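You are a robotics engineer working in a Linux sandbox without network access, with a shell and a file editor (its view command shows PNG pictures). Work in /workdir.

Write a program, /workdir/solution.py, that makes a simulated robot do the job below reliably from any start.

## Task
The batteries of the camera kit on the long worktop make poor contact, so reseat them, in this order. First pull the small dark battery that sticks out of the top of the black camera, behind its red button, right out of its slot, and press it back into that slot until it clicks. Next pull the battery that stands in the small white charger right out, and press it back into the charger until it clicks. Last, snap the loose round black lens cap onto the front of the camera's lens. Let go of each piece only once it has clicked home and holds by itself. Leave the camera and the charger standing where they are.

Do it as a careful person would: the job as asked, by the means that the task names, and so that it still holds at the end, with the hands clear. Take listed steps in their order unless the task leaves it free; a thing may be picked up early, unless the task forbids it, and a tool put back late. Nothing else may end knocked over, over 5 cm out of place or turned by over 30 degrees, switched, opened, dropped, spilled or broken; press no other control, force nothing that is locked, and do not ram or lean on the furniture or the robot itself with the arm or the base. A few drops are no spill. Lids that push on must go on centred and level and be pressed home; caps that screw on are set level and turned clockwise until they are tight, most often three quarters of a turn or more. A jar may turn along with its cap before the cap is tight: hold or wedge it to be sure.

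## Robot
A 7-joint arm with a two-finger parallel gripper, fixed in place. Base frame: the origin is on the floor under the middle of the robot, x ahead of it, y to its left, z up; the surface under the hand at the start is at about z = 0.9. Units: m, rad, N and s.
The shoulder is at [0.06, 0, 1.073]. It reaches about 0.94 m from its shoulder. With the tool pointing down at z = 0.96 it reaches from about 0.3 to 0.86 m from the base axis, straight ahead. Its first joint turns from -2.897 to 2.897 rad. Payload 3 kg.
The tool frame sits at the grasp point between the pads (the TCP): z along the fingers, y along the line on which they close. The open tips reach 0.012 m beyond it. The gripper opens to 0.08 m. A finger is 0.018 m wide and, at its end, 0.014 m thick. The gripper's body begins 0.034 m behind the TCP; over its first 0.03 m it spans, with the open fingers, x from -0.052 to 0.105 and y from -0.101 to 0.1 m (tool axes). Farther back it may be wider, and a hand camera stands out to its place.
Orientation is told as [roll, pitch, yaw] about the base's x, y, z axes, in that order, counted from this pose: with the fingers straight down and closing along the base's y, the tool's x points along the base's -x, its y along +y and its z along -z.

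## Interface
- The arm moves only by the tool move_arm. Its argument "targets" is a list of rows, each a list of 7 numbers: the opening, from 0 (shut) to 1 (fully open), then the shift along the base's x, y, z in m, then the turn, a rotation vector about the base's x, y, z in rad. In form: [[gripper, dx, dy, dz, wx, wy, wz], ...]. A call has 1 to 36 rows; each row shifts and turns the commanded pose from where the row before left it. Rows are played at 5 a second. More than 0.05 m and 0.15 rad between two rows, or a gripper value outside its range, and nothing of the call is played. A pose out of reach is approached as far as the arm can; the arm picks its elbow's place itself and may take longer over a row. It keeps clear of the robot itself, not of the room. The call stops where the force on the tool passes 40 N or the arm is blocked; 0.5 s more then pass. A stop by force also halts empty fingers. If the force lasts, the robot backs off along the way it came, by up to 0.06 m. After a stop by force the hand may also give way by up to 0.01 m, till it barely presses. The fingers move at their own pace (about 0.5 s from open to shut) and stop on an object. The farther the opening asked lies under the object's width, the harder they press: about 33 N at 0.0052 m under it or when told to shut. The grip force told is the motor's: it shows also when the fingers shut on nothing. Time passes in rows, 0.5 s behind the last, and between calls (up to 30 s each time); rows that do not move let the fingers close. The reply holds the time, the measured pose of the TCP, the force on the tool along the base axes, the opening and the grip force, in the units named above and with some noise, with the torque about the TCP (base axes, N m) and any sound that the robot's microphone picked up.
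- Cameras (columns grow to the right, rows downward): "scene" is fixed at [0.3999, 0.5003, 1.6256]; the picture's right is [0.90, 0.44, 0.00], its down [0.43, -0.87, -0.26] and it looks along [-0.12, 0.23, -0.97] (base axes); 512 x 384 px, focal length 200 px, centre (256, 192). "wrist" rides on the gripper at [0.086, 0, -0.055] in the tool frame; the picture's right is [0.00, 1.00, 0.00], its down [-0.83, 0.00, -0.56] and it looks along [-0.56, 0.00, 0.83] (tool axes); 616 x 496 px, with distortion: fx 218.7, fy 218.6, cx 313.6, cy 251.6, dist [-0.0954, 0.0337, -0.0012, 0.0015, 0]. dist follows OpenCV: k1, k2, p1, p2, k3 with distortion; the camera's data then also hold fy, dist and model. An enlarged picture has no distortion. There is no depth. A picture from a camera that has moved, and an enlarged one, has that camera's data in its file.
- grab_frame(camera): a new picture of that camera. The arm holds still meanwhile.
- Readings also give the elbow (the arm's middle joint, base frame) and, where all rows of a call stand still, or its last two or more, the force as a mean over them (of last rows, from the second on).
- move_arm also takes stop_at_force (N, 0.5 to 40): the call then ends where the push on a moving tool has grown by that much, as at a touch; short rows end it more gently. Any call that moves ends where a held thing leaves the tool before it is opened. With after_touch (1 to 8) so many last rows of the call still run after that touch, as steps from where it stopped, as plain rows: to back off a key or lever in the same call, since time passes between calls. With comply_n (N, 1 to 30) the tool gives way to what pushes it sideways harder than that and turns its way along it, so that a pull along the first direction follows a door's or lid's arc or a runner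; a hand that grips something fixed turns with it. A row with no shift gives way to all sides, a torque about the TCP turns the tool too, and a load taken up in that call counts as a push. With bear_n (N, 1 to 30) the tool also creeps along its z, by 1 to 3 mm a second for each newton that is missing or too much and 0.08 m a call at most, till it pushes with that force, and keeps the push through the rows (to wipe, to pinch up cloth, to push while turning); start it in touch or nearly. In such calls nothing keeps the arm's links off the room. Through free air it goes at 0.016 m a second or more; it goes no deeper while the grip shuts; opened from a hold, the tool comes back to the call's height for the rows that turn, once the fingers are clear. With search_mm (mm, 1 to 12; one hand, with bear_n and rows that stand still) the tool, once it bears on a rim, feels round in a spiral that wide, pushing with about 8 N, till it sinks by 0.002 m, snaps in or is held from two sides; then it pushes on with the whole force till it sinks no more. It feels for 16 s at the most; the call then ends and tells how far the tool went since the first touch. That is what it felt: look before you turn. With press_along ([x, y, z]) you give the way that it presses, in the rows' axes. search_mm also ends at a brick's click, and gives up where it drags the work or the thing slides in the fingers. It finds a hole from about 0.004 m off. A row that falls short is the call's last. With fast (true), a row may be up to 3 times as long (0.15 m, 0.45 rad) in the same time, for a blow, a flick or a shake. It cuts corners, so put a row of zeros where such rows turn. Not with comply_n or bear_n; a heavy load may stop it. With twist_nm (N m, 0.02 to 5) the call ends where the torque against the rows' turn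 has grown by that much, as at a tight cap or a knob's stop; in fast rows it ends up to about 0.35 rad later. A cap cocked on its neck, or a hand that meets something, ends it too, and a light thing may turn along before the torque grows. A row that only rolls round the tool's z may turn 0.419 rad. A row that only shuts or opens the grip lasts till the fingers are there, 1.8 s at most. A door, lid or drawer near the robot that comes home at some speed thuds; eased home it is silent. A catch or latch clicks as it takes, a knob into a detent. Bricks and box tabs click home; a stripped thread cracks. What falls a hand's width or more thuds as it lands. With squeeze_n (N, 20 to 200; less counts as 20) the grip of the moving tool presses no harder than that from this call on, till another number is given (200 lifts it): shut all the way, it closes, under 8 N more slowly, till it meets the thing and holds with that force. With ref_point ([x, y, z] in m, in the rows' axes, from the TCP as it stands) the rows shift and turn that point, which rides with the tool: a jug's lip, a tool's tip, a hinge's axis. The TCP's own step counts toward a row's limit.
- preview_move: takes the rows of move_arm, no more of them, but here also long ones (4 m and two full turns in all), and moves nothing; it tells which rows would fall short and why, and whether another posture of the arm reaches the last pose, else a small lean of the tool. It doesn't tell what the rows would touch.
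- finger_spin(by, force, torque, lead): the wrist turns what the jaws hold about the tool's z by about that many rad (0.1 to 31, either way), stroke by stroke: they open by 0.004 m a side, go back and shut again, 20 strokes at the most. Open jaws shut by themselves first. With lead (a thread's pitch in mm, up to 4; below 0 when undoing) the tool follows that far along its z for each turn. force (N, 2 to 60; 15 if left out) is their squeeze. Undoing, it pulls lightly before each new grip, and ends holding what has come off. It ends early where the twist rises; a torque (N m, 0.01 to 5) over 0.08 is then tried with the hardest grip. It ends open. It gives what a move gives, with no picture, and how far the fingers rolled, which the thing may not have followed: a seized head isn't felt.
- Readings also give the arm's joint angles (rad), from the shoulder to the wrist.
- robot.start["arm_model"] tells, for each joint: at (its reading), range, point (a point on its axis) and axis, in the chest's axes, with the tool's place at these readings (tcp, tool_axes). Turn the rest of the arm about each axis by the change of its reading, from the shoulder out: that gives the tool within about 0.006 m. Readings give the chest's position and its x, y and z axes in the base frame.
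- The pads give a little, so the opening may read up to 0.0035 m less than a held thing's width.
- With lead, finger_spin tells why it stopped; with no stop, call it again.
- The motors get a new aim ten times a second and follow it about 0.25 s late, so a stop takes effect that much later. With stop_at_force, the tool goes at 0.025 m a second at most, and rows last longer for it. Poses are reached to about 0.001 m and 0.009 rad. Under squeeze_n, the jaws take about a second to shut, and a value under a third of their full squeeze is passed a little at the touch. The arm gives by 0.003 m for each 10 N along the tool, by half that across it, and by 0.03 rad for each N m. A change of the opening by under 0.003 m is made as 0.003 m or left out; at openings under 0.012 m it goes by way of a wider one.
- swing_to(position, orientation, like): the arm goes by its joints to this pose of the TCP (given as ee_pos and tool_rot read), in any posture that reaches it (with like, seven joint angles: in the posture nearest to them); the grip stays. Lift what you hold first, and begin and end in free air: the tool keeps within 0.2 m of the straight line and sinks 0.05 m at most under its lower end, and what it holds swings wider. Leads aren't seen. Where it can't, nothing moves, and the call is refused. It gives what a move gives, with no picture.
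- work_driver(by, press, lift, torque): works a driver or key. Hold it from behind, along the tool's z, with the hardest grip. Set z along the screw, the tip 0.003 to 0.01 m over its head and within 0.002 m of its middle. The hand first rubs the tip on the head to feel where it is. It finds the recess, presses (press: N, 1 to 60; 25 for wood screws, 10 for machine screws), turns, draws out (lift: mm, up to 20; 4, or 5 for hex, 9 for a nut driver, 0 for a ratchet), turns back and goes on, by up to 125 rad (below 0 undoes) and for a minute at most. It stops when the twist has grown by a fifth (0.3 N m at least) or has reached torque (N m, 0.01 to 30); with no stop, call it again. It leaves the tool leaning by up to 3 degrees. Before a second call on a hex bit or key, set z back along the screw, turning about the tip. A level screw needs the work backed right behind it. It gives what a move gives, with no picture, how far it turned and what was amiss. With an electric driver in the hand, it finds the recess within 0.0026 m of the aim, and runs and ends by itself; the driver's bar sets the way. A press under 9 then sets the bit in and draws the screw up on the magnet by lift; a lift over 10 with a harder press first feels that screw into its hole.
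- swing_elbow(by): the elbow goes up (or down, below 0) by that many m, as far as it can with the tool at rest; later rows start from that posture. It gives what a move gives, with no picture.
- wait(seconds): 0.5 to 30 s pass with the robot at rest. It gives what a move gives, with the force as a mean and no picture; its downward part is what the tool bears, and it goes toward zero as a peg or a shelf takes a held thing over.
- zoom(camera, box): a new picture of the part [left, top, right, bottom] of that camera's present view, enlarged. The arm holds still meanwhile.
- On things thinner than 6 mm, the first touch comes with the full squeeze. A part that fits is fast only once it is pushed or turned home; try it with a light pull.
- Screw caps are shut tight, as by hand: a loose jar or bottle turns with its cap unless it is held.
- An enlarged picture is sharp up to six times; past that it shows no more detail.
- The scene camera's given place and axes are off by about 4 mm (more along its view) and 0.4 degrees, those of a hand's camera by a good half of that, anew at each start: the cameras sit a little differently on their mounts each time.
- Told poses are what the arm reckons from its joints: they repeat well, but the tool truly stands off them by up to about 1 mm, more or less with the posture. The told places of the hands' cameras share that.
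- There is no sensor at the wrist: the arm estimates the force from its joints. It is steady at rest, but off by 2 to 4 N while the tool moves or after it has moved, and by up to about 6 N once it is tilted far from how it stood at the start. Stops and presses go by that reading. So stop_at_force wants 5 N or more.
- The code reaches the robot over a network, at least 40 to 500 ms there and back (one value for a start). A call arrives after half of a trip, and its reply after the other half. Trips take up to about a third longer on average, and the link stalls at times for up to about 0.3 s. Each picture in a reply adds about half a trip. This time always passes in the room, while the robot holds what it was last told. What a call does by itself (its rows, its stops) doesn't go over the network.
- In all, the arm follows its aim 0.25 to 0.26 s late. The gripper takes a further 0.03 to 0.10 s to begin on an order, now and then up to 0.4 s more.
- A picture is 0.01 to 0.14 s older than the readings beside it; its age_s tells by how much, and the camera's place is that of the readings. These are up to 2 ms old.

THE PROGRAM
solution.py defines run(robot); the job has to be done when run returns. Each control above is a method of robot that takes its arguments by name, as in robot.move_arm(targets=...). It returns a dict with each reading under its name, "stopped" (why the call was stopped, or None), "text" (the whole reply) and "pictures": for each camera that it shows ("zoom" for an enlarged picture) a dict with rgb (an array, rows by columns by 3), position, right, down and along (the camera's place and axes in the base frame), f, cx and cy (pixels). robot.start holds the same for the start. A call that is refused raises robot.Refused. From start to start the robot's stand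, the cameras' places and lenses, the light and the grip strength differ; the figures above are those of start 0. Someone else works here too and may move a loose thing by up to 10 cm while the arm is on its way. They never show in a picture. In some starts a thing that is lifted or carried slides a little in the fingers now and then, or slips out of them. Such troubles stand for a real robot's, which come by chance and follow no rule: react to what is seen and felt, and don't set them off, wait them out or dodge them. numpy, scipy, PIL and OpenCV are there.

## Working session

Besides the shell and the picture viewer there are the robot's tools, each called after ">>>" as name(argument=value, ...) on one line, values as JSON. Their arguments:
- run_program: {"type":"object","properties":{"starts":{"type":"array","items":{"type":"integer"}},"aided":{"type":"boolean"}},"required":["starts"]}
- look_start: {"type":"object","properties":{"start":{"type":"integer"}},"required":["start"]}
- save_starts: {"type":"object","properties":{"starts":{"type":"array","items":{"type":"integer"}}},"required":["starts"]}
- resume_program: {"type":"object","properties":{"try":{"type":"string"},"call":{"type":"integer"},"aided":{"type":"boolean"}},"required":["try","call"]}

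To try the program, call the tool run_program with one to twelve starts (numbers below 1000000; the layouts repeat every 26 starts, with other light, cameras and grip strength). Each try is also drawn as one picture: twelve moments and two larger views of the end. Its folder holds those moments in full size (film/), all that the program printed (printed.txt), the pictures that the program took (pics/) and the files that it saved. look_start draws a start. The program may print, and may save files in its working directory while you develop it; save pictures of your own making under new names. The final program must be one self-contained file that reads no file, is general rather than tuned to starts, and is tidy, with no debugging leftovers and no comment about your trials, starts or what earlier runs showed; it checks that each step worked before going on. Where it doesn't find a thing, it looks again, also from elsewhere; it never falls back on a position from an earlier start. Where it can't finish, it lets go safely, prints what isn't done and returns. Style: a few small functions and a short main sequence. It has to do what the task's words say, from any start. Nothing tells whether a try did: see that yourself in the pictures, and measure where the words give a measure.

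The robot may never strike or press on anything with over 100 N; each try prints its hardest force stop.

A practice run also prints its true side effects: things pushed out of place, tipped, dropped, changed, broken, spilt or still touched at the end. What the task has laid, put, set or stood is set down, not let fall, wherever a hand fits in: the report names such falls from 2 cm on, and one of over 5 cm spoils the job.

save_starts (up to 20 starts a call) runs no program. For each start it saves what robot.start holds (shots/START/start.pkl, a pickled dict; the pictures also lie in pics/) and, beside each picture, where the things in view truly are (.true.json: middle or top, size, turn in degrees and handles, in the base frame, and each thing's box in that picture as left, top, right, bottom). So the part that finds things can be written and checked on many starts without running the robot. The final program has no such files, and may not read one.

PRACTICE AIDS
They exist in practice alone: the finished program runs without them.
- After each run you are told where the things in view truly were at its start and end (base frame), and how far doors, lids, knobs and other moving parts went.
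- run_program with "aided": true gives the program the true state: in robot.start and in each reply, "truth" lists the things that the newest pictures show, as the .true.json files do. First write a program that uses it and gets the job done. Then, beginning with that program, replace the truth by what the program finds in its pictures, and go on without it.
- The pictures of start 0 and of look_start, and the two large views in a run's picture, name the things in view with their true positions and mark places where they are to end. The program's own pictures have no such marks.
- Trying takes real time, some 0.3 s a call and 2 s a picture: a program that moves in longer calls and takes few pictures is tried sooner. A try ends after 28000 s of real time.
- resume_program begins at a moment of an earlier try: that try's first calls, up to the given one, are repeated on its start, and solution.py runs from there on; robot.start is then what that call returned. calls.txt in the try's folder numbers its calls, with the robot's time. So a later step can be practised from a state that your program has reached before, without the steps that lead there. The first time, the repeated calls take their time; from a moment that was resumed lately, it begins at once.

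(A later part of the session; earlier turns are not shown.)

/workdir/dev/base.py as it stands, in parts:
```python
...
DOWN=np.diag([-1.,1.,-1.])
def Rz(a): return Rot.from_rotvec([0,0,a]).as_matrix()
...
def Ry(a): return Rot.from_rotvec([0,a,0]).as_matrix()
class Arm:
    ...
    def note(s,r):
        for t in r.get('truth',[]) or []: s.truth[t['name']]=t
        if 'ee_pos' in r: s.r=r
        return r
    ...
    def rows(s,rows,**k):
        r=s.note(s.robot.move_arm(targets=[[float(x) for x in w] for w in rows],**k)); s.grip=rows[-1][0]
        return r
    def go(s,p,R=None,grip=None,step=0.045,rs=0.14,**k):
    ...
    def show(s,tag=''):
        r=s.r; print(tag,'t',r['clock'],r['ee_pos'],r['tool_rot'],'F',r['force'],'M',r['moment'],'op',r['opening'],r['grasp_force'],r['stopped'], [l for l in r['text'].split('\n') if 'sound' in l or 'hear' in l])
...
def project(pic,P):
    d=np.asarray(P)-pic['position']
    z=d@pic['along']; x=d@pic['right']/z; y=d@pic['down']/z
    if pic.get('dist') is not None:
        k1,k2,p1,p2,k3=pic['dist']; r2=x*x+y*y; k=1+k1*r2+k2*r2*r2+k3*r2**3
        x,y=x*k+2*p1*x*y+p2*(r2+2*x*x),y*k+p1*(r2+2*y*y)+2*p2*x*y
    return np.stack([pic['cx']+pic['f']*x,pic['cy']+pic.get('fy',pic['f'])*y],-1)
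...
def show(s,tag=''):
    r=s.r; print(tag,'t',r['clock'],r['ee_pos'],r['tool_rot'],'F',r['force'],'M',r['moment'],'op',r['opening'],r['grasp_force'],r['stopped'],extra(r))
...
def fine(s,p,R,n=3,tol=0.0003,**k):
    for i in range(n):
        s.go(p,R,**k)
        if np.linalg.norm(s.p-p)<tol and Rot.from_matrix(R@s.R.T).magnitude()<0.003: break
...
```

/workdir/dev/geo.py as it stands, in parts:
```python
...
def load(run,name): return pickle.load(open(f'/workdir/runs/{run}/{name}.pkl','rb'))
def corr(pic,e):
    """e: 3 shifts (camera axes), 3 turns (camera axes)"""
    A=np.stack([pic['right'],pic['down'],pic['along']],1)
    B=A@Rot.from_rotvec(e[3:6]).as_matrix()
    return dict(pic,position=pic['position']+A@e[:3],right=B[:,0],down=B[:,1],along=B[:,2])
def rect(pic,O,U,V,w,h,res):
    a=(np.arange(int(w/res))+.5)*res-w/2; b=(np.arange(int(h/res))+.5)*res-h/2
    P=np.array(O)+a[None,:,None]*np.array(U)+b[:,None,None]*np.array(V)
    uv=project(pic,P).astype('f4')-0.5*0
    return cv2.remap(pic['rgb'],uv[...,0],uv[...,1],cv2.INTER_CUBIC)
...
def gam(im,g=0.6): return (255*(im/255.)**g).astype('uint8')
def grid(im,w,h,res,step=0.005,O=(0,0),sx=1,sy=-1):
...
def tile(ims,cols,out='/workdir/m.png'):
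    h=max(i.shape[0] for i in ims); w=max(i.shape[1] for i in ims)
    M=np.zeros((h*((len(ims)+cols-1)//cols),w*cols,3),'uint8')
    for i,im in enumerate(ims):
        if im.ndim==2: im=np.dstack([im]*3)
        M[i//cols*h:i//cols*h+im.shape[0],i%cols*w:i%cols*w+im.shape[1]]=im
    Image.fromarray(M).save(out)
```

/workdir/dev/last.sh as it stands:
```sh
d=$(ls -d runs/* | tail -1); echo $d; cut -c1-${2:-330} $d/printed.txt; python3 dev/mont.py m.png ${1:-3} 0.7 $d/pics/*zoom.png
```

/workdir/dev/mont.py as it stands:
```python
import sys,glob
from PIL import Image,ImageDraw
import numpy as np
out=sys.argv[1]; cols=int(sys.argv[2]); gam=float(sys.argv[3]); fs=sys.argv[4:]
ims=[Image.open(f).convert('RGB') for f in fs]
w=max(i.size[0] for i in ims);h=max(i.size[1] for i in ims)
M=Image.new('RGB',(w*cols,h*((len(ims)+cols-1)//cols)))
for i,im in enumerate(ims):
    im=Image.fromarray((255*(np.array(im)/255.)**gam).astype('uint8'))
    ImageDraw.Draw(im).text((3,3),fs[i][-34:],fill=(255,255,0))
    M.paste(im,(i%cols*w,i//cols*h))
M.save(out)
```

View /workdir/m.png

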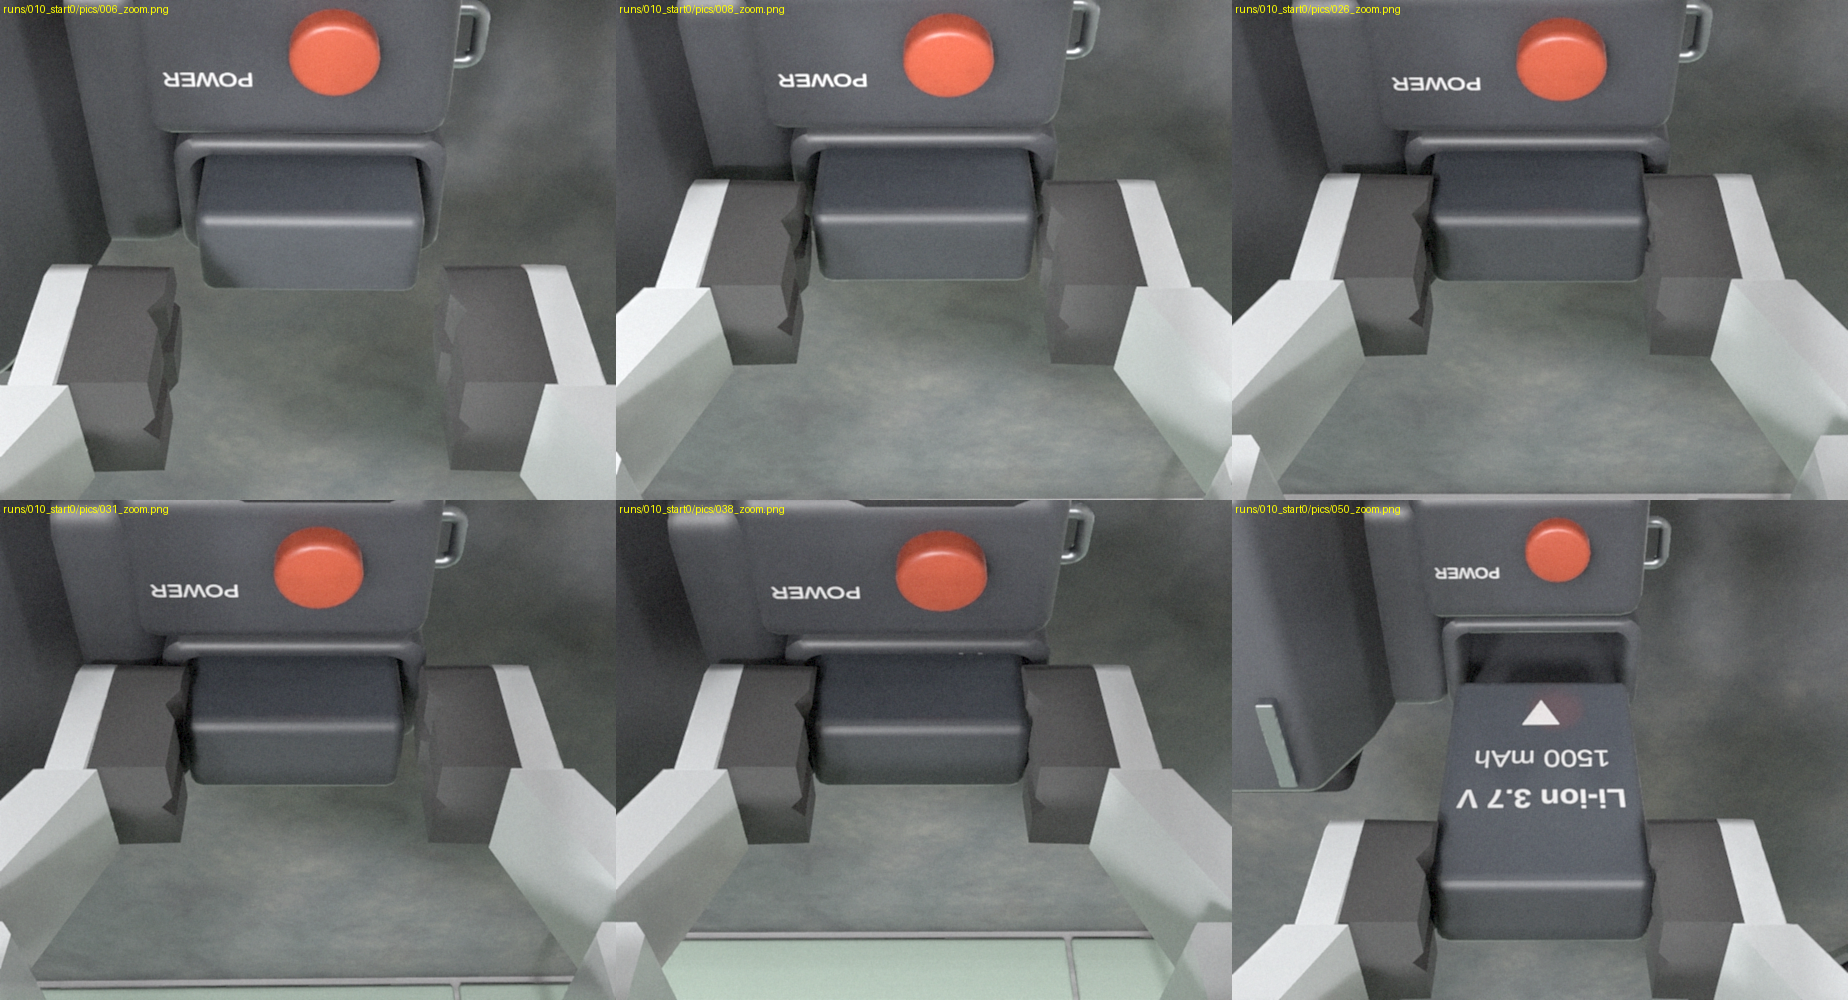

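```bash
cd /workdir/dev; cat > dim1.py <<'E'
from geo import *
run='009_start0'; e=np.load('e009.npy')
ims=[]
w,h,res=0.16,0.12,0.00016
for k,v in ((2,0.565),(0,0.565)):
    ims.append(grid(gam(rect(corr(load(run,f'cam{k}'),e),[0.36,v,0.95],[1,0,0],[0,0,-1],w,h,res),0.5),w,h,res,O=(0.36,0.95)))
for k,v in ((2,0.602),(0,0.602)):
    ims.append(grid(gam(rect(corr(load(run,f'cam{k}'),e),[0.36,v,0.95],[1,0,0],[0,0,-1],w,h,res),0.5),w,h,res,O=(0.36,0.95)))
tile(ims,2)
E
python3 dim1.py
```

```text
(no output)
```

View /workdir/m.png

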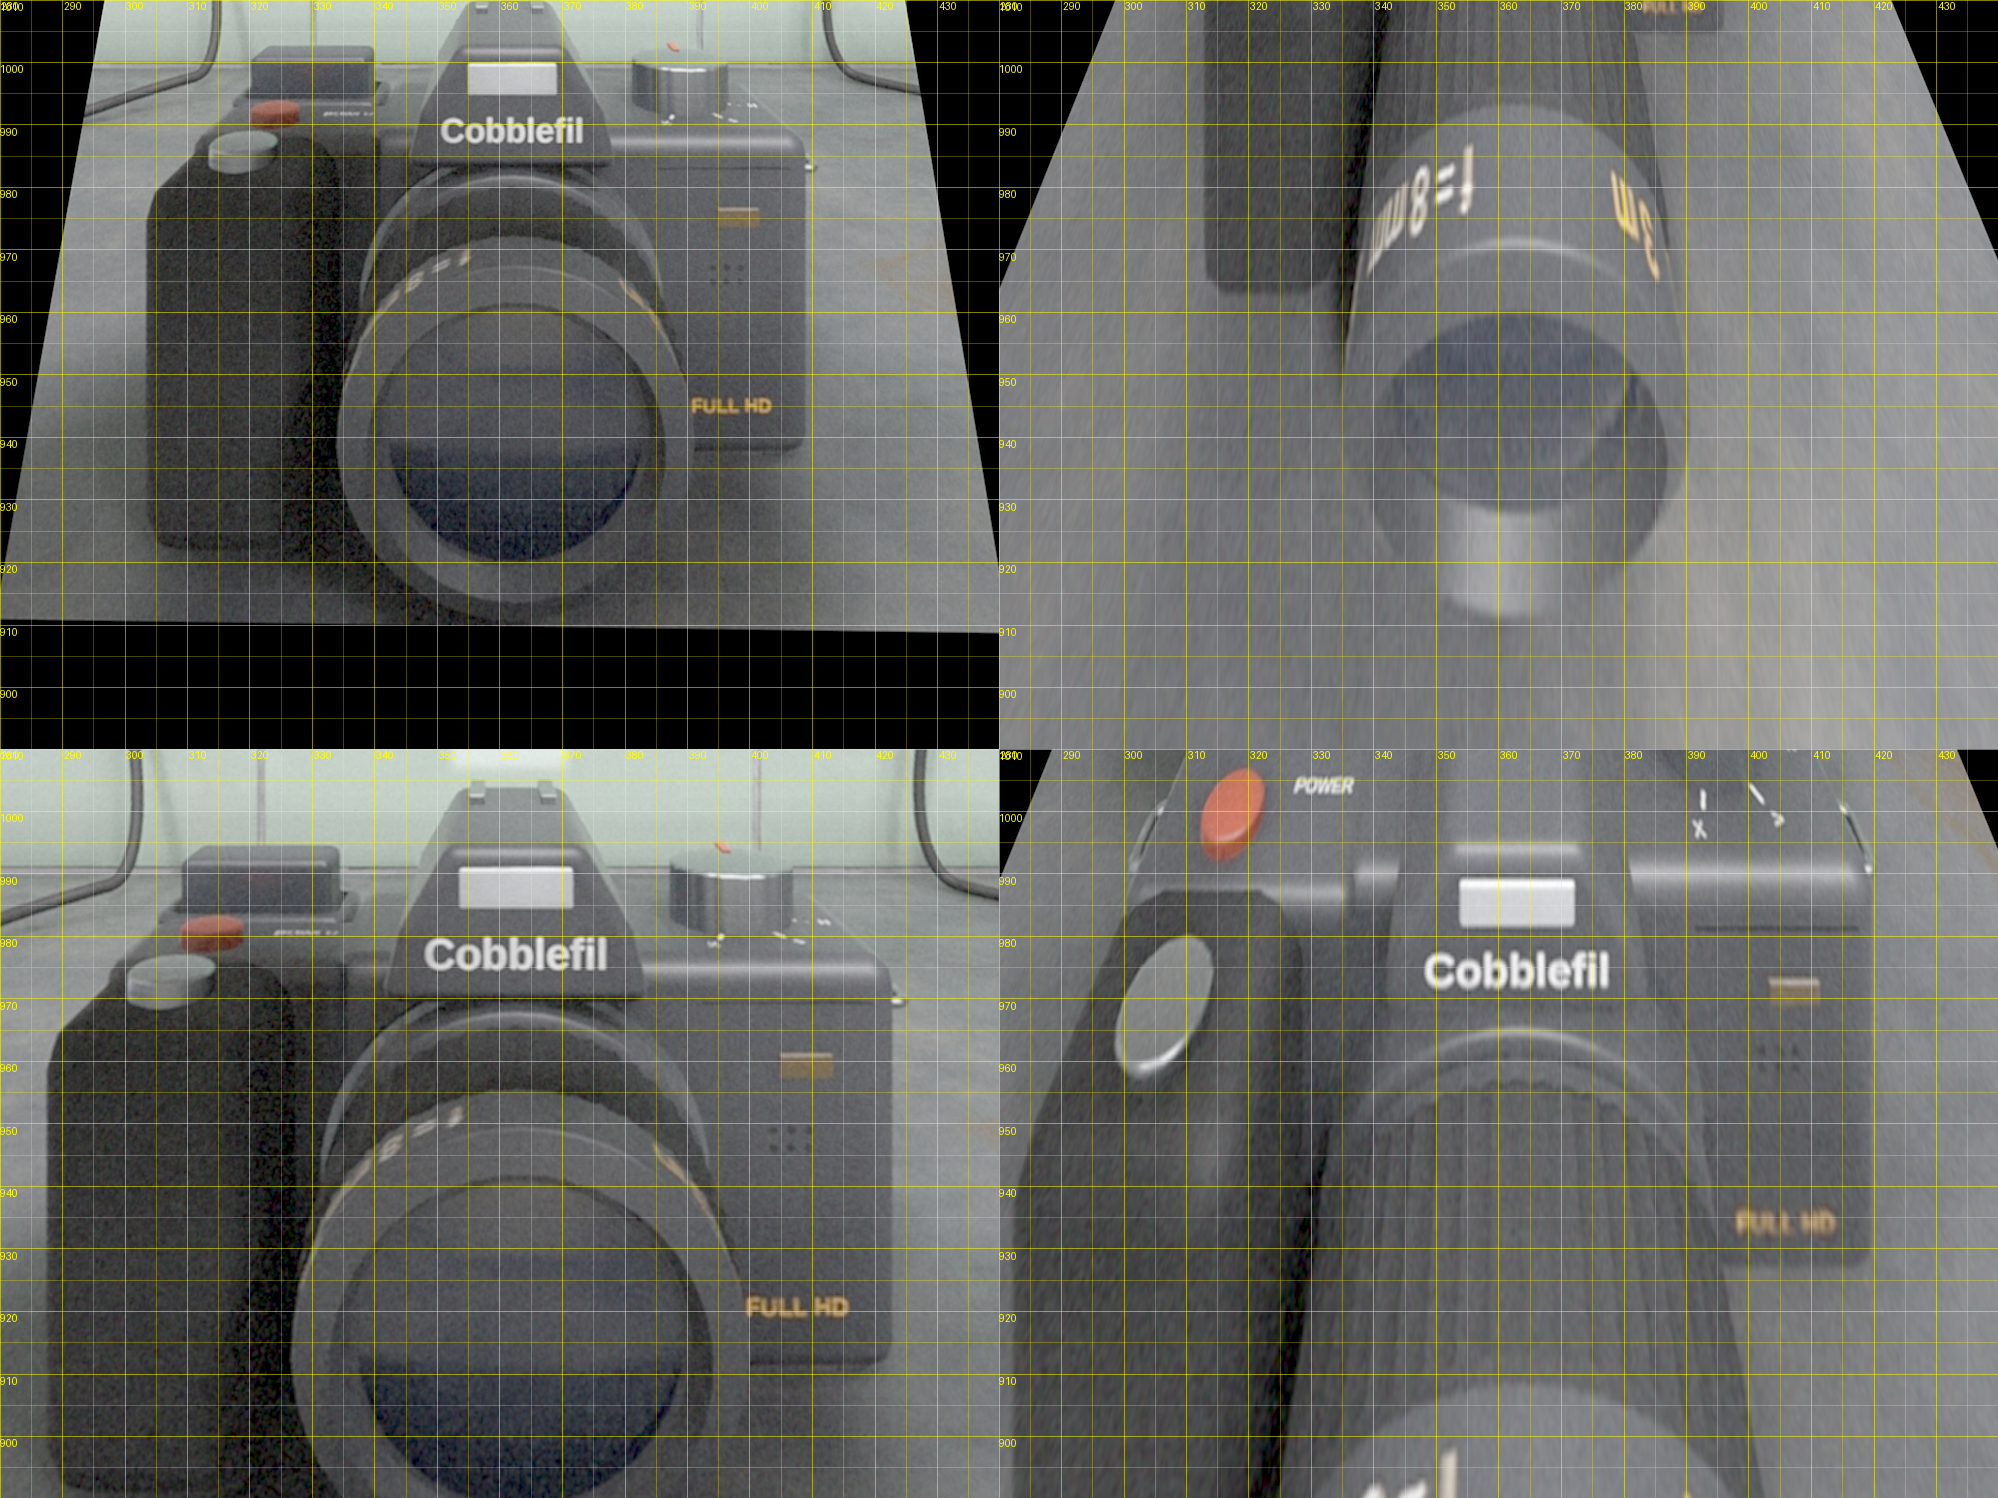

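```bash
cd /workdir; cat >> dev/base.py <<'E'
def ori(yaw,t): return Rz(np.radians(yaw))@Ry(np.radians(t))@DOWN
def sz(s,P,half=45):
    w=s.robot.start['pictures']['scene']; u,v=project(w,np.array([P]))[0]
    return s.note(s.robot.zoom(camera='scene',box=[int(u-half),int(v-half*.75),int(u+half),int(v+half*.75)]))
Arm.sz=sz
CORNER=np.array([-0.009,0,0.012])
E
cat > dev/e8.py <<'E'
def run(robot):
    a=Arm(robot); a.watch=('camera','lens cap')
    cap=np.array([0.55,0.45,0.9])
    a.go([0.4,0.4,1.1],ori(90,0))
    a.go([0.5,0.42,1.05],ori(190,0)); a.show(); print(a.r['joint angles'])
    R=ori(190,48)
    P=cap-R@CORNER
    a.go(P+[0,0,0.06],R,grip=0.9); a.show(); print(a.r['joint angles']); a.zb(cap,0.06)
    a.fine(P+[0,0,0.012],R); a.zb(cap,0.06)
    a.rows([[0.9,0,0,-0.002,0,0,0]]*10,stop_at_force=6); a.show('touch')
    a.rows([[0.9,0,0,0.0006,0,0,0]]); a.show('up')
    a.rows([[0,0,0,0,0,0,0]]*3); a.show('shut'); a.zb(cap,0.05,'grip'); a.sz(cap)
    Ct=a.R.T@(cap-a.p); Nt=a.R.T@np.array([0,0,-1.]); print('Ct',Ct,Nt)
    a.go(a.p+[0,0,0.12]); a.show('lift'); a.zb(a.p+a.R@Ct,0.05,'held')
    a.go([0.45,0.45,1.05],ori(140,0)); a.show(); print(a.r['joint angles'])
    a.go([0.362,0.5,1.0],ori(90,-42)); a.show(); print(a.r['joint angles']); a.zb(a.p+a.R@Ct,0.05,'held2'); a.sz(a.p)
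    a.go([0.362,0.5,1.2],ori(90,-42)); a.go([0.362,0.5,1.3],ori(90,-90)); a.show(); a.sz(a.p)
E
cat dev/base.py dev/e8.py > solution.py
```

```text
(no output)
```

>>> run_program(starts=[0], aided=true)

```text
start 0: the program ran to its end; ended at 27 s after 22 calls; force stops 0; side effects: none; picture: runs/011_start0/film.png
truly, at the start (base frame, m): camera middle [0.36, 0.626, 0.948], turned 0.0 degrees; battery charger middle [0.15, 0.676, 0.921], turned 0.0 degrees; lens focus ring middle [0.362, 0.582, 0.937], turned to 0.0 degrees (shut 0.0, open 90.0); shutter button middle [0.308, 0.599, 0.973], slid to -0.0 (shut 0.0, open 0.002); camera power button middle [0.308, 0.622, 0.973], slid to -0.0 (shut 0.0, open 0.002); camera battery middle [0.311, 0.649, 0.962], turned 0.0 degrees; mode dial middle [0.404, 0.637, 0.978], turned to 0.0 degrees (shut 0.0, open 200.0); spare battery middle [0.15, 0.682, 0.947], turned 0.0 degrees
truly, at the end (base frame, m): camera middle [0.36, 0.626, 0.948], turned 0.0 degrees; battery charger middle [0.15, 0.676, 0.921], turned 0.0 degrees; lens focus ring middle [0.362, 0.582, 0.937], turned to 0.0 degrees (shut 0.0, open 90.0); shutter button middle [0.308, 0.599, 0.973], slid to -0.0 (shut 0.0, open 0.002); mode dial middle [0.404, 0.637, 0.978], turned to 0.0 degrees (shut 0.0, open 200.0); camera battery middle [0.311, 0.649, 0.962], turned 0.0 degrees; jar of chickpeas middle [0.264, 0.899, 1.342], turned 17.0 degrees; lens cap middle [0.512, 0.455, 0.905], turned -10.0 degrees; lid middle [0.264, 0.899, 1.427], turned 17.0 degrees
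truly, parts that move: lens focus ring turns from 0 (shut) to 90 (open) degrees: 0 at the start, 0 to 0 on the way, 0 at the end; shutter button slides from 0 (shut) to 2 (open) mm: -0 at the start, -0 to -0 on the way, -0 at the end; camera power button slides from 0 (shut) to 2 (open) mm: -0 at the start, -0 to -0 on the way, -0 at the end; mode dial turns from 0 (shut) to 200 (open) degrees: 0 at the start, 0 to 0 on the way, 0 at the end; kettle lid turns from 0 (shut) to 82 (open) degrees: -0 at the start, -0 to -0 on the way, -0 at the end; kettle switch turns from 0 (shut) to 14 (open) degrees: 0 at the start, 0 to 0 on the way, 0 at the end
 t 6.2 [0.5004, 0.4198, 1.0498] [-0.002, -0.007, -2.971] F [-0.4, -1.1, -1.3] M [0.13, -0.04, 0.06] op 0.0799 0.0  [] camera: [0.36, 0.626, 0.948] y0.0 t0 | lens cap: [0.55, 0.45, 0.905] y0.0 t0
[1.019, 0.209, -0.278, 1.861, 0.07, 1.086, -2.599]
 t 8.3 [0.5479, 0.4491, 0.975] [-0.002, 0.843, -2.967] F [-0.3, 1.7, -1.6] M [-0.35, -0.02, -0.06] op 0.0721 0.0  [] camera: [0.36, 0.626, 0.948] y0.0 t0 | lens cap: [0.55, 0.45, 0.905] y0.0 t0
[1.48, 0.424, -0.812, 2.072, -1.23, 0.18, -1.323]
touch t 13.7 [0.5464, 0.4496, 0.9149] [-0.007, 0.838, -2.973] F [-0.5, 1.2, -1.2] M [-0.26, -0.09, 0.15] op 0.0721 0.1 stopped in row 8: the force on the tool changed by as much a [] camera: [0.36, 0.626, 0.948] y0.0 t0 | lens cap: [0.55, 0.45, 0.905] y0.0 t0
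up t 14.6 [0.5465, 0.4496, 0.9149] [-0.008, 0.838, -2.974] F [-0.9, 1.0, -0.8] M [-0.25, -0.07, 0.19] op 0.0721 0.1  [] camera: [0.36, 0.626, 0.948] y0.0 t0 | lens cap: [0.55, 0.45, 0.905] y0.0 t0
shut t 16.0 [0.5466, 0.4494, 0.9149] [-0.008, 0.838, -2.973] F [-0.3, 1.2, -1.0] M [-0.25, -0.02, 0.12] op 0.0572 33.4  [] camera: [0.36, 0.626, 0.948] y0.0 t0 | lens cap: [0.55, 0.45, 0.905] y0.0 t0
Ct [-8.76573643e-03  7.92787805e-05  1.25333786e-02] [-0.74330671  0.00535155  0.66892937]
lift t 17.8 [0.5468, 0.4493, 1.0348] [-0.007, 0.836, -2.972] F [0.1, 1.2, -0.9] M [-0.3, 0.08, 0.0] op 0.057 31.6  [] camera: [0.36, 0.626, 0.948] y0.0 t0 | lens cap: [0.55, 0.45, 1.02] y1.0 t1
STOP stopped in row 4: the held thing left the tool; the commanded pose is now the measured one
 t 19.3 [0.5064, 0.4499, 1.0416] [-0.108, 0.485, 2.906] F [0.0, -0.1, -0.4] M [-0.04, -0.03, 0.07] op 0.0 24.2 stopped in row 4: the held thing left the tool; the commande ['heard: thud'] camera: [0.36, 0.626, 0.948] y0.0 t0 | lens cap: [0.512, 0.455, 0.905] y-10.0 t0
[1.363, 0.18, -0.538, 2.056, -0.469, 0.648, -1.747]
 t 22.5 [0.362, 0.5008, 0.9997] [0.005, -0.733, 1.562] F [1.0, -0.4, -1.9] M [0.33, -0.1, -0.02] op 0.0 24.3  [] camera: [0.36, 0.626, 0.948] y0.0 t0 | lens cap: [0.512, 0.455, 0.905] y-10.0 t0
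[1.279, 0.072, -0.237, 2.313, 1.321, 0.368, -1.695]
 t 26.4 [0.3624, 0.5002, 1.3002] [-1.518, -1.571, 3.087] F [1.5, -1.7, -2.0] M [0.19, -0.09, 0.31] op 0.0 24.2  [] camera: [0.36, 0.626, 0.948] y0.0 t0 | lens cap: [0.512, 0.455, 0.905] y-10.0 t0
```

```bash
cd /workdir; bash dev/last.sh 4 | head -32; cat $(ls -d runs/* | tail -1)/calls.txt
```

```text
runs/011_start0
 t 6.2 [0.5004, 0.4198, 1.0498] [-0.002, -0.007, -2.971] F [-0.4, -1.1, -1.3] M [0.13, -0.04, 0.06] op 0.0799 0.0  [] camera: [0.36, 0.626, 0.948] y0.0 t0 | lens cap: [0.55, 0.45, 0.905] y0.0 t0
[1.019, 0.209, -0.278, 1.861, 0.07, 1.086, -2.599]
 t 8.3 [0.5479, 0.4491, 0.975] [-0.002, 0.843, -2.967] F [-0.3, 1.7, -1.6] M [-0.35, -0.02, -0.06] op 0.0721 0.0  [] camera: [0.36, 0.626, 0.948] y0.0 t0 | lens cap: [0.55, 0.45, 0.905] y0.0 t0
[1.48, 0.424, -0.812, 2.072, -1.23, 0.18, -1.323]
touch t 13.7 [0.5464, 0.4496, 0.9149] [-0.007, 0.838, -2.973] F [-0.5, 1.2, -1.2] M [-0.26, -0.09, 0.15] op 0.0721 0.1 stopped in row 8: the force on the tool changed by as much a [] camera: [0.36, 0.626, 0.948] y0.0 t0 | lens cap: [0.55, 0.45, 0.905] y0.0 t0
up t 14.6 [0.5465, 0.4496, 0.9149] [-0.008, 0.838, -2.974] F [-0.9, 1.0, -0.8] M [-0.25, -0.07, 0.19] op 0.0721 0.1  [] camera: [0.36, 0.626, 0.948] y0.0 t0 | lens cap: [0.55, 0.45, 0.905] y0.0 t0
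shut t 16.0 [0.5466, 0.4494, 0.9149] [-0.008, 0.838, -2.973] F [-0.3, 1.2, -1.0] M [-0.25, -0.02, 0.12] op 0.0572 33.4  [] camera: [0.36, 0.626, 0.948] y0.0 t0 | lens cap: [0.55, 0.45, 0.905] y0.0 t0
Ct [-8.76573643e-03  7.92787805e-05  1.25333786e-02] [-0.74330671  0.00535155  0.66892937]
lift t 17.8 [0.5468, 0.4493, 1.0348] [-0.007, 0.836, -2.972] F [0.1, 1.2, -0.9] M [-0.3, 0.08, 0.0] op 0.057 31.6  [] camera: [0.36, 0.626, 0.948] y0.0 t0 | lens cap: [0.55, 0.45, 1.02] y1.0 t1
STOP stopped in row 4: the held thing left the tool; the commanded pose is now the measured one
 t 19.3 [0.5064, 0.4499, 1.0416] [-0.108, 0.485, 2.906] F [0.0, -0.1, -0.4] M [-0.04, -0.03, 0.07] op 0.0 24.2 stopped in row 4: the held thing left the tool; the commande ['heard: thud'] camera: [0.36, 0.626, 0.948] y0.0 t0 | lens cap: [0.512, 0.455, 0.905] y-10.0 t0
[1.363, 0.18, -0.538, 2.056, -0.469, 0.648, -1.747]
 t 22.5 [0.362, 0.5008, 0.9997] [0.005, -0.733, 1.562] F [1.0, -0.4, -1.9] M [0.33, -0.1, -0.02] op 0.0 24.3  [] camera: [0.36, 0.626, 0.948] y0.0 t0 | lens cap: [0.512, 0.455, 0.905] y-10.0 t0
[1.279, 0.072, -0.237, 2.313, 1.321, 0.368, -1.695]
 t 26.4 [0.3624, 0.5002, 1.3002] [-1.518, -1.571, 3.087] F [1.5, -1.7, -2.0] M [0.19, -0.09, 0.31] op 0.0 24.2  [] camera: [0.36, 0.626, 0.948] y0.0 t0 | lens cap: [0.512, 0.455, 0.905] y-10.0 t0
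1 3.0 s move_arm
2 6.2 s move_arm
3 8.3 s move_arm
4 8.4 s zoom
5 9.5 s move_arm
6 10.4 s move_arm
7 11.2 s move_arm
8 11.3 s zoom
9 13.7 s move_arm
10 14.6 s move_arm
11 16.0 s move_arm
12 16.2 s zoom
13 16.4 s zoom
14 17.8 s move_arm
15 17.9 s zoom
16 19.3 s move_arm
17 22.5 s move_arm
18 22.6 s zoom
19 22.9 s zoom
20 24.6 s move_arm
21 26.4 s move_arm
22 26.6 s zoom
```

View /workdir/m.png

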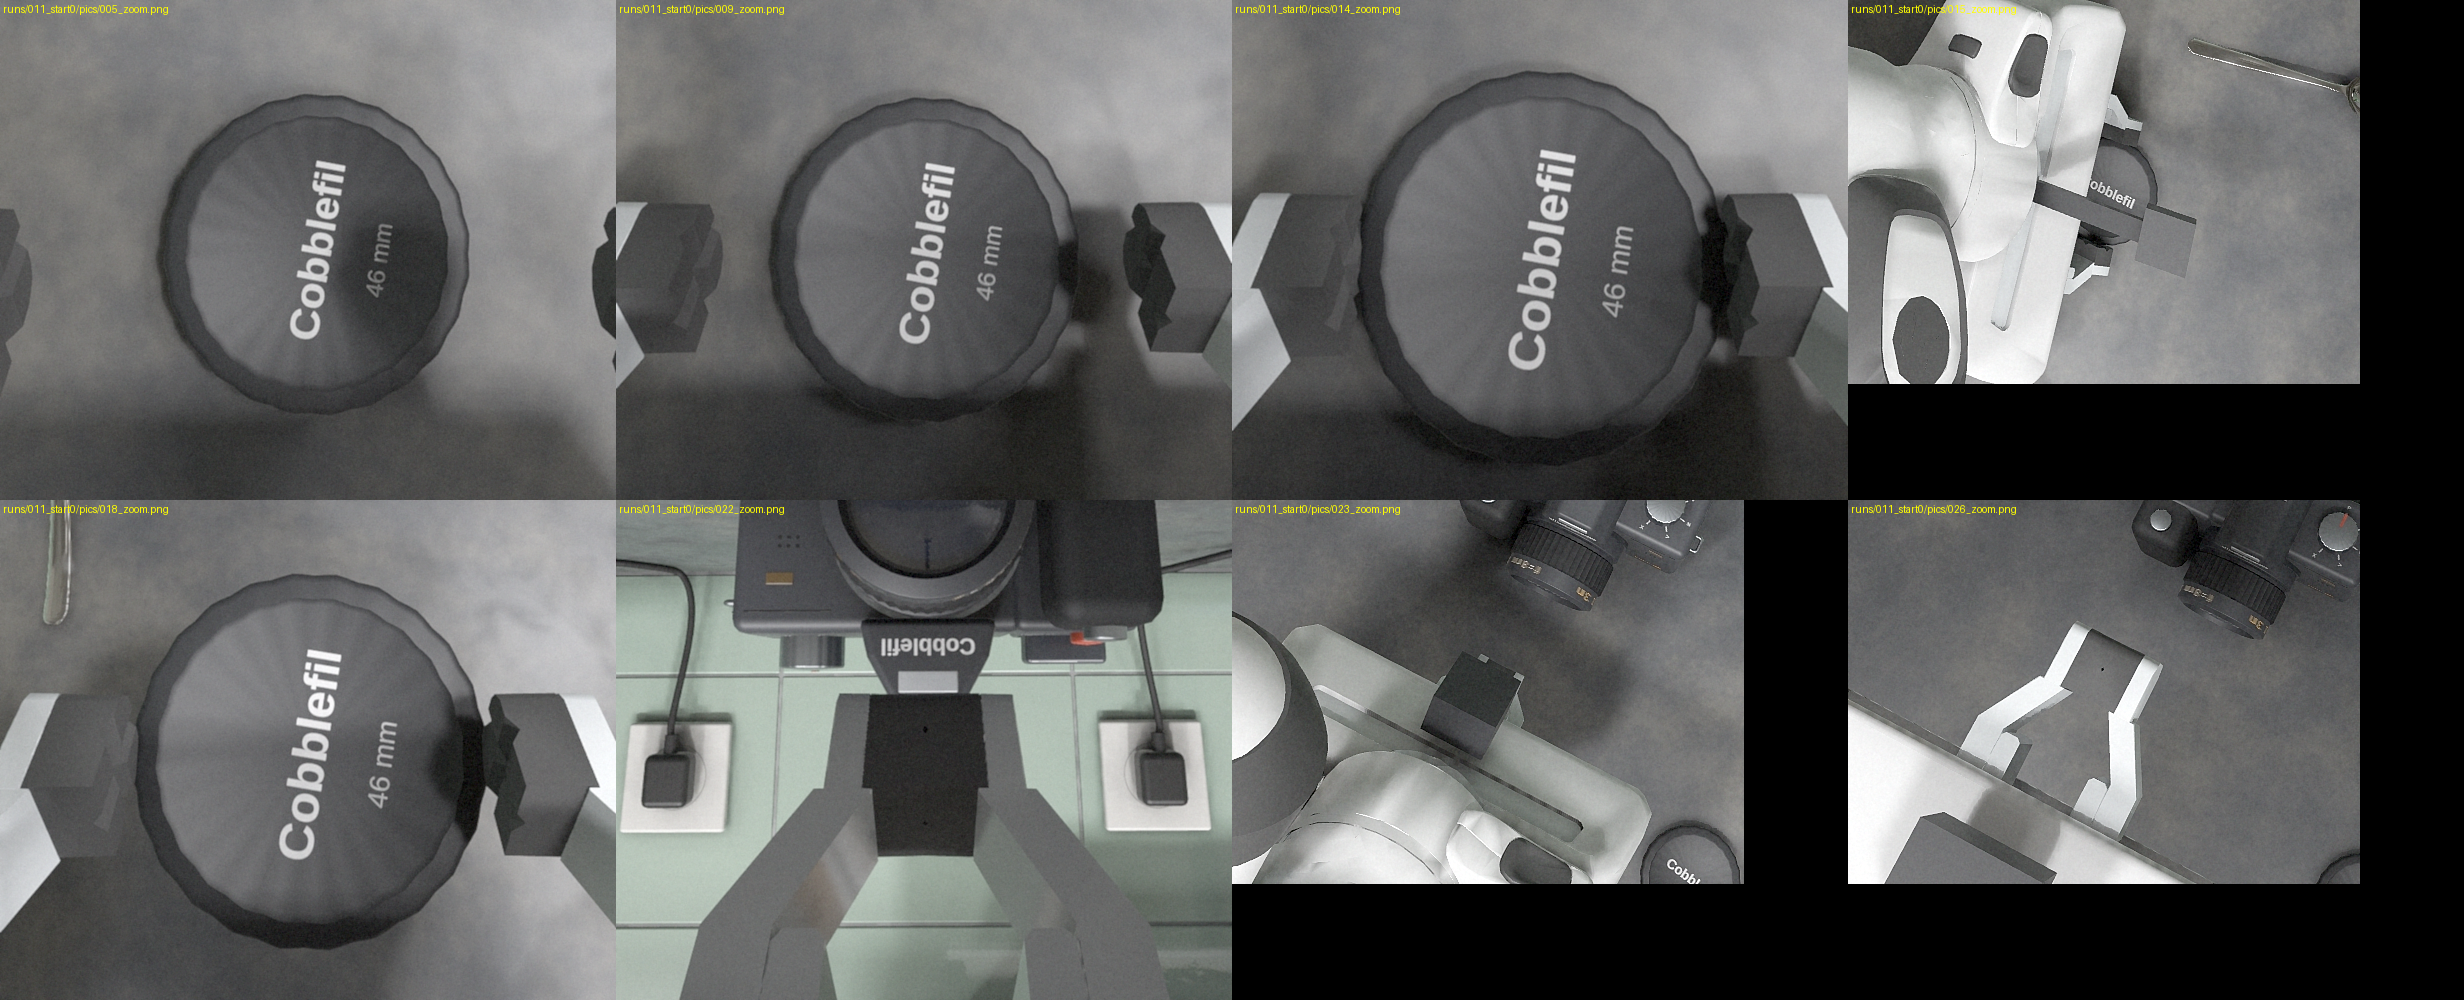

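```bash
cd /workdir; cat > dev/e9.py <<'E'
def run(robot):
    a=Arm(robot); a.watch=('lens cap',)
    a.go([0.4,0.4,1.1],ori(90,0))
    a.go([0.5,0.42,1.05],ori(190,0))
    a.note(robot.grab_frame(camera='wrist'))
    for t,off,sq in ((0,0,200),(30,0,200),(48,0,200),(48,0.003,200),(48,-0.003,200),(48,0,20)):
        cap=np.array(a.truth['lens cap']['centre']); cap[2]=0.9
        R=ori(190,t)
        P=cap-R@(CORNER if t else CORNER*[0,0,1])+off*np.array([np.cos(np.radians(10)),np.sin(np.radians(10)),0])
        a.go(P+[0,0,0.03],R,grip=0.9); 
        a.go(P+[0,0,0.006],R)
        a.rows([[0.9,0,0,-0.002,0,0,0]]*10,stop_at_force=6); a.show(f'touch {t} {off} {sq}')
        a.rows([[0,0,0,0,0,0,0]]*5,squeeze_n=sq); a.show('shut'); a.zb(cap,0.05)
        a.rows([[0,0,0,0.005,0,0,0]]*3); a.show('lift')
        for i in range(2): a.note(robot.wait(seconds=2)); a.show('wait')
        a.zb(cap+[0,0,0.015],0.05)
        a.rows([[0,0,0,-0.003,0,0,0]]*5,stop_at_force=6); a.show('down')
        a.rows([[0.9,0,0,0,0,0,0]]*2+[[0.9,0,0,0.02,0,0,0]]); a.note(robot.grab_frame(camera='wrist'))
E
cat dev/base.py dev/e9.py > solution.py
```

```text
(no output)
```

>>> run_program(starts=[0], aided=true)

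```text
start 0: the program ran to its end; ended at 102 s after 75 calls; force stops 0; side effects: none; picture: runs/012_start0/film.png
truly, at the start (base frame, m): camera middle [0.36, 0.626, 0.948], turned 0.0 degrees; battery charger middle [0.15, 0.676, 0.921], turned 0.0 degrees; lens focus ring middle [0.362, 0.582, 0.937], turned to 0.0 degrees (shut 0.0, open 90.0); shutter button middle [0.308, 0.599, 0.973], slid to -0.0 (shut 0.0, open 0.002); camera power button middle [0.308, 0.622, 0.973], slid to -0.0 (shut 0.0, open 0.002); camera battery middle [0.311, 0.649, 0.962], turned 0.0 degrees; mode dial middle [0.404, 0.637, 0.978], turned to 0.0 degrees (shut 0.0, open 200.0); spare battery middle [0.15, 0.682, 0.947], turned 0.0 degrees
truly, at the end (base frame, m): camera middle [0.36, 0.626, 0.948], turned 0.0 degrees; battery charger middle [0.15, 0.676, 0.921], turned 0.0 degrees; lens focus ring middle [0.362, 0.582, 0.937], turned to 0.0 degrees (shut 0.0, open 90.0); lens cap middle [0.55, 0.452, 0.905], turned 0.0 degrees; teaspoon middle [0.63, 0.56, 0.907], turned 10.0 degrees; mode dial middle [0.404, 0.637, 0.978], turned to 0.0 degrees (shut 0.0, open 200.0); camera battery middle [0.311, 0.649, 0.962], turned 0.0 degrees; kettle middle [0.777, 0.75, 1.014], turned 180.0 degrees; kettle base middle [0.808, 0.75, 0.911], turned 180.0 degrees; kettle lid middle [0.805, 0.749, 1.115], turned to -0.0 degrees (shut 0.0, open 82.0); kettle switch middle [0.753, 0.847, 0.938], turned to 0.0 degrees (shut 0.0, open 14.0)
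truly, parts that move: lens focus ring turns from 0 (shut) to 90 (open) degrees: 0 at the start, 0 to 0 on the way, 0 at the end; shutter button slides from 0 (shut) to 2 (open) mm: -0 at the start, -0 to -0 on the way, -0 at the end; camera power button slides from 0 (shut) to 2 (open) mm: -0 at the start, -0 to -0 on the way, -0 at the end; mode dial turns from 0 (shut) to 200 (open) degrees: 0 at the start, 0 to 0 on the way, 0 at the end; kettle lid turns from 0 (shut) to 82 (open) degrees: -0 at the start, -0 to -0 on the way, -0 at the end; kettle switch turns from 0 (shut) to 14 (open) degrees: 0 at the start, 0 to 0 on the way, 0 at the end
9296] [0.002, 0.839, -2.964] F [-0.1, 1.2, -1.5] M [-0.26, -0.03, -0.05] op 0.0572 33.0  [] lens cap: [0.55, 0.451, 0.919] y0.0 t0
wait t 67.0 [0.5506, 0.4512, 0.9297] [0.002, 0.839, -2.964] F [-0.1, 1.0, -1.5] M [-0.22, -0.03, -0.05] op 0.0572 32.8  [] lens cap: [0.55, 0.451, 0.919] y0.0 t0
down t 68.8 [0.5509, 0.4511, 0.9148] [0.002, 0.839, -2.965] F [0.4, 1.2, 1.3] M [-0.37, 0.05, 0.18] op 0.0572 32.7  [] lens cap: [0.55, 0.451, 0.904] y0.0 t0
touch 48 -0.003 200 t 74.0 [0.5445, 0.4493, 0.9147] [0.002, 0.84, -2.966] F [-1.0, 1.0, 0.5] M [-0.3, 0.03, 0.11] op 0.0721 0.1 stopped in row 5: the force on the tool changed by as much a [] lens cap: [0.55, 0.451, 0.905] y0.0 t0
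shut t 75.9 [0.5443, 0.4496, 0.9147] [0.0, 0.839, -2.974] F [-0.7, 2.5, -1.2] M [-0.37, -0.03, -0.1] op 0.0572 33.1  [] lens cap: [0.55, 0.451, 0.905] y0.0 t0
lift t 77.3 [0.5444, 0.4495, 0.9301] [0.0, 0.839, -2.974] F [-0.2, 1.6, -0.5] M [-0.36, 0.02, -0.2] op 0.0572 33.1  [] lens cap: [0.55, 0.451, 0.92] y0.0 t0
wait t 79.9 [0.5444, 0.4495, 0.9299] [0.0, 0.839, -2.974] F [-0.2, 1.6, -0.7] M [-0.37, -0.01, -0.19] op 0.0572 33.3  [] lens cap: [0.55, 0.451, 0.92] y0.0 t0
wait t 82.6 [0.5444, 0.4495, 0.9299] [0.0, 0.839, -2.974] F [-0.2, 1.6, -0.6] M [-0.35, 0.01, -0.2] op 0.0572 32.9  [] lens cap: [0.55, 0.451, 0.92] y0.0 t0
down t 84.4 [0.5443, 0.45, 0.9147] [0.0, 0.839, -2.974] F [0.3, 0.4, -1.8] M [-0.25, 0.0, 0.19] op 0.0572 33.5  [] lens cap: [0.55, 0.451, 0.905] y0.0 t0
touch 48 0 20 t 89.7 [0.5475, 0.4506, 0.9151] [-0.009, 0.829, -2.972] F [0.5, 1.2, -1.4] M [-0.34, -0.03, 0.1] op 0.0721 0.1 stopped in row 5: the force on the tool changed by as much a [] lens cap: [0.55, 0.451, 0.905] y0.0 t0
shut t 91.9 [0.5476, 0.4504, 0.9151] [-0.009, 0.829, -2.972] F [0.3, 0.7, -1.5] M [-0.3, -0.02, 0.07] op 0.0575 19.4  [] lens cap: [0.55, 0.451, 0.905] y0.0 t0
lift t 93.4 [0.5475, 0.4511, 0.9304] [-0.008, 0.827, -2.973] F [-0.8, 1.0, -1.9] M [-0.38, -0.09, -0.09] op 0.0575 19.0  [] lens cap: [0.55, 0.452, 0.92] y0.0 t0
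wait t 96.0 [0.5476, 0.451, 0.9302] [-0.009, 0.829, -2.972] F [-0.9, 0.8, -2.0] M [-0.37, -0.1, -0.05] op 0.0575 19.3  [] lens cap: [0.55, 0.452, 0.92] y0.0 t0
wait t 98.6 [0.5476, 0.4509, 0.9302] [-0.009, 0.829, -2.972] F [-0.8, 0.8, -2.0] M [-0.35, -0.1, -0.05] op 0.0575 19.0  [] lens cap: [0.55, 0.452, 0.92] y0.0 t0
down t 100.5 [0.5474, 0.4509, 0.9152] [-0.009, 0.829, -2.972] F [-0.9, 0.4, -0.4] M [-0.42, 0.12, 0.2] op 0.0575 18.3  [] lens cap: [0.55, 0.452, 0.905] y0.0 t0
```

```bash
cd /workdir; bash dev/last.sh 4 | head -14
```

```text
runs/012_start0
touch 0 0 200 t 10.7 [0.5496, 0.4503, 0.9121] [0.0, -0.007, -2.971] F [1.1, -0.7, -1.3] M [-0.01, 0.08, 0.06] op 0.0721 0.1 stopped in row 7: the force on the tool changed by as much a [] lens cap: [0.55, 0.45, 0.905] y0.0 t0
shut t 12.6 [0.5496, 0.4502, 0.9121] [0.0, -0.007, -2.963] F [1.1, -0.7, -1.1] M [-0.01, 0.05, 0.08] op 0.0572 33.3  [] lens cap: [0.55, 0.451, 0.905] y0.0 t0
lift t 14.0 [0.5495, 0.4502, 0.9271] [0.0, -0.007, -2.963] F [0.1, 0.0, -0.9] M [-0.1, 0.01, -0.01] op 0.0572 32.9  [] lens cap: [0.55, 0.451, 0.919] y0.0 t0
wait t 16.6 [0.5495, 0.4503, 0.9269] [0.0, -0.007, -2.963] F [0.1, 0.0, -0.7] M [-0.13, -0.01, -0.01] op 0.0572 33.1  [] lens cap: [0.55, 0.451, 0.919] y0.0 t0
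wait t 19.3 [0.5495, 0.4503, 0.9269] [0.0, -0.007, -2.963] F [0.1, -0.1, -0.9] M [-0.11, -0.01, -0.02] op 0.0572 32.4  [] lens cap: [0.55, 0.451, 0.919] y0.0 t0
down t 21.1 [0.5497, 0.4503, 0.9123] [0.0, -0.007, -2.963] F [0.9, -0.4, -1.0] M [-0.09, -0.02, 0.18] op 0.0572 32.6  [] lens cap: [0.55, 0.451, 0.905] y0.0 t0
touch 30 0 200 t 27.0 [0.5516, 0.4507, 0.9148] [0.0, 0.523, -2.973] F [0.6, 0.0, -0.2] M [-0.27, 0.11, 0.19] op 0.0724 0.2 stopped in row 6: the force on the tool changed by as much a [] lens cap: [0.55, 0.451, 0.905] y0.0 t0
shut t 28.8 [0.5518, 0.4507, 0.9147] [0.0, 0.523, -2.974] F [0.4, -0.4, -0.4] M [-0.21, 0.09, 0.14] op 0.0572 32.7  [] lens cap: [0.55, 0.451, 0.905] y0.0 t0
lift t 30.3 [0.5515, 0.4508, 0.93] [0.0, 0.523, -2.973] F [-0.1, 0.8, -1.4] M [-0.29, 0.04, -0.07] op 0.0572 32.8  [] lens cap: [0.55, 0.451, 0.92] y0.0 t0
wait t 32.9 [0.5515, 0.4507, 0.9298] [0.0, 0.523, -2.973] F [-0.1, 0.8, -1.5] M [-0.3, 0.05, -0.07] op 0.0572 32.7  [] lens cap: [0.55, 0.451, 0.92] y0.0 t0
wait t 35.5 [0.5515, 0.4507, 0.9298] [0.0, 0.523, -2.973] F [-0.3, 0.8, -1.3] M [-0.31, 0.03, -0.08] op 0.0572 32.9  [] lens cap: [0.55, 0.451, 0.92] y0.0 t0
down t 37.4 [0.5517, 0.4507, 0.915] [0.0, 0.523, -2.974] F [-0.6, 0.5, -1.1] M [-0.28, 0.01, 0.08] op 0.0572 32.9  [] lens cap: [0.55, 0.451, 0.905] y0.0 t0
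touch 48 0 200 t 42.8 [0.547, 0.4505, 0.915] [0.005, 0.839, -2.962] F [-1.3, 0.2, 1.6] M [-0.28, 0.01, 0.1] op 0.0721 0.1 stopped in row 5: the force on the tool changed by as much a [] lens cap: [0.55, 0.451, 0.905] y0.0 t0
```

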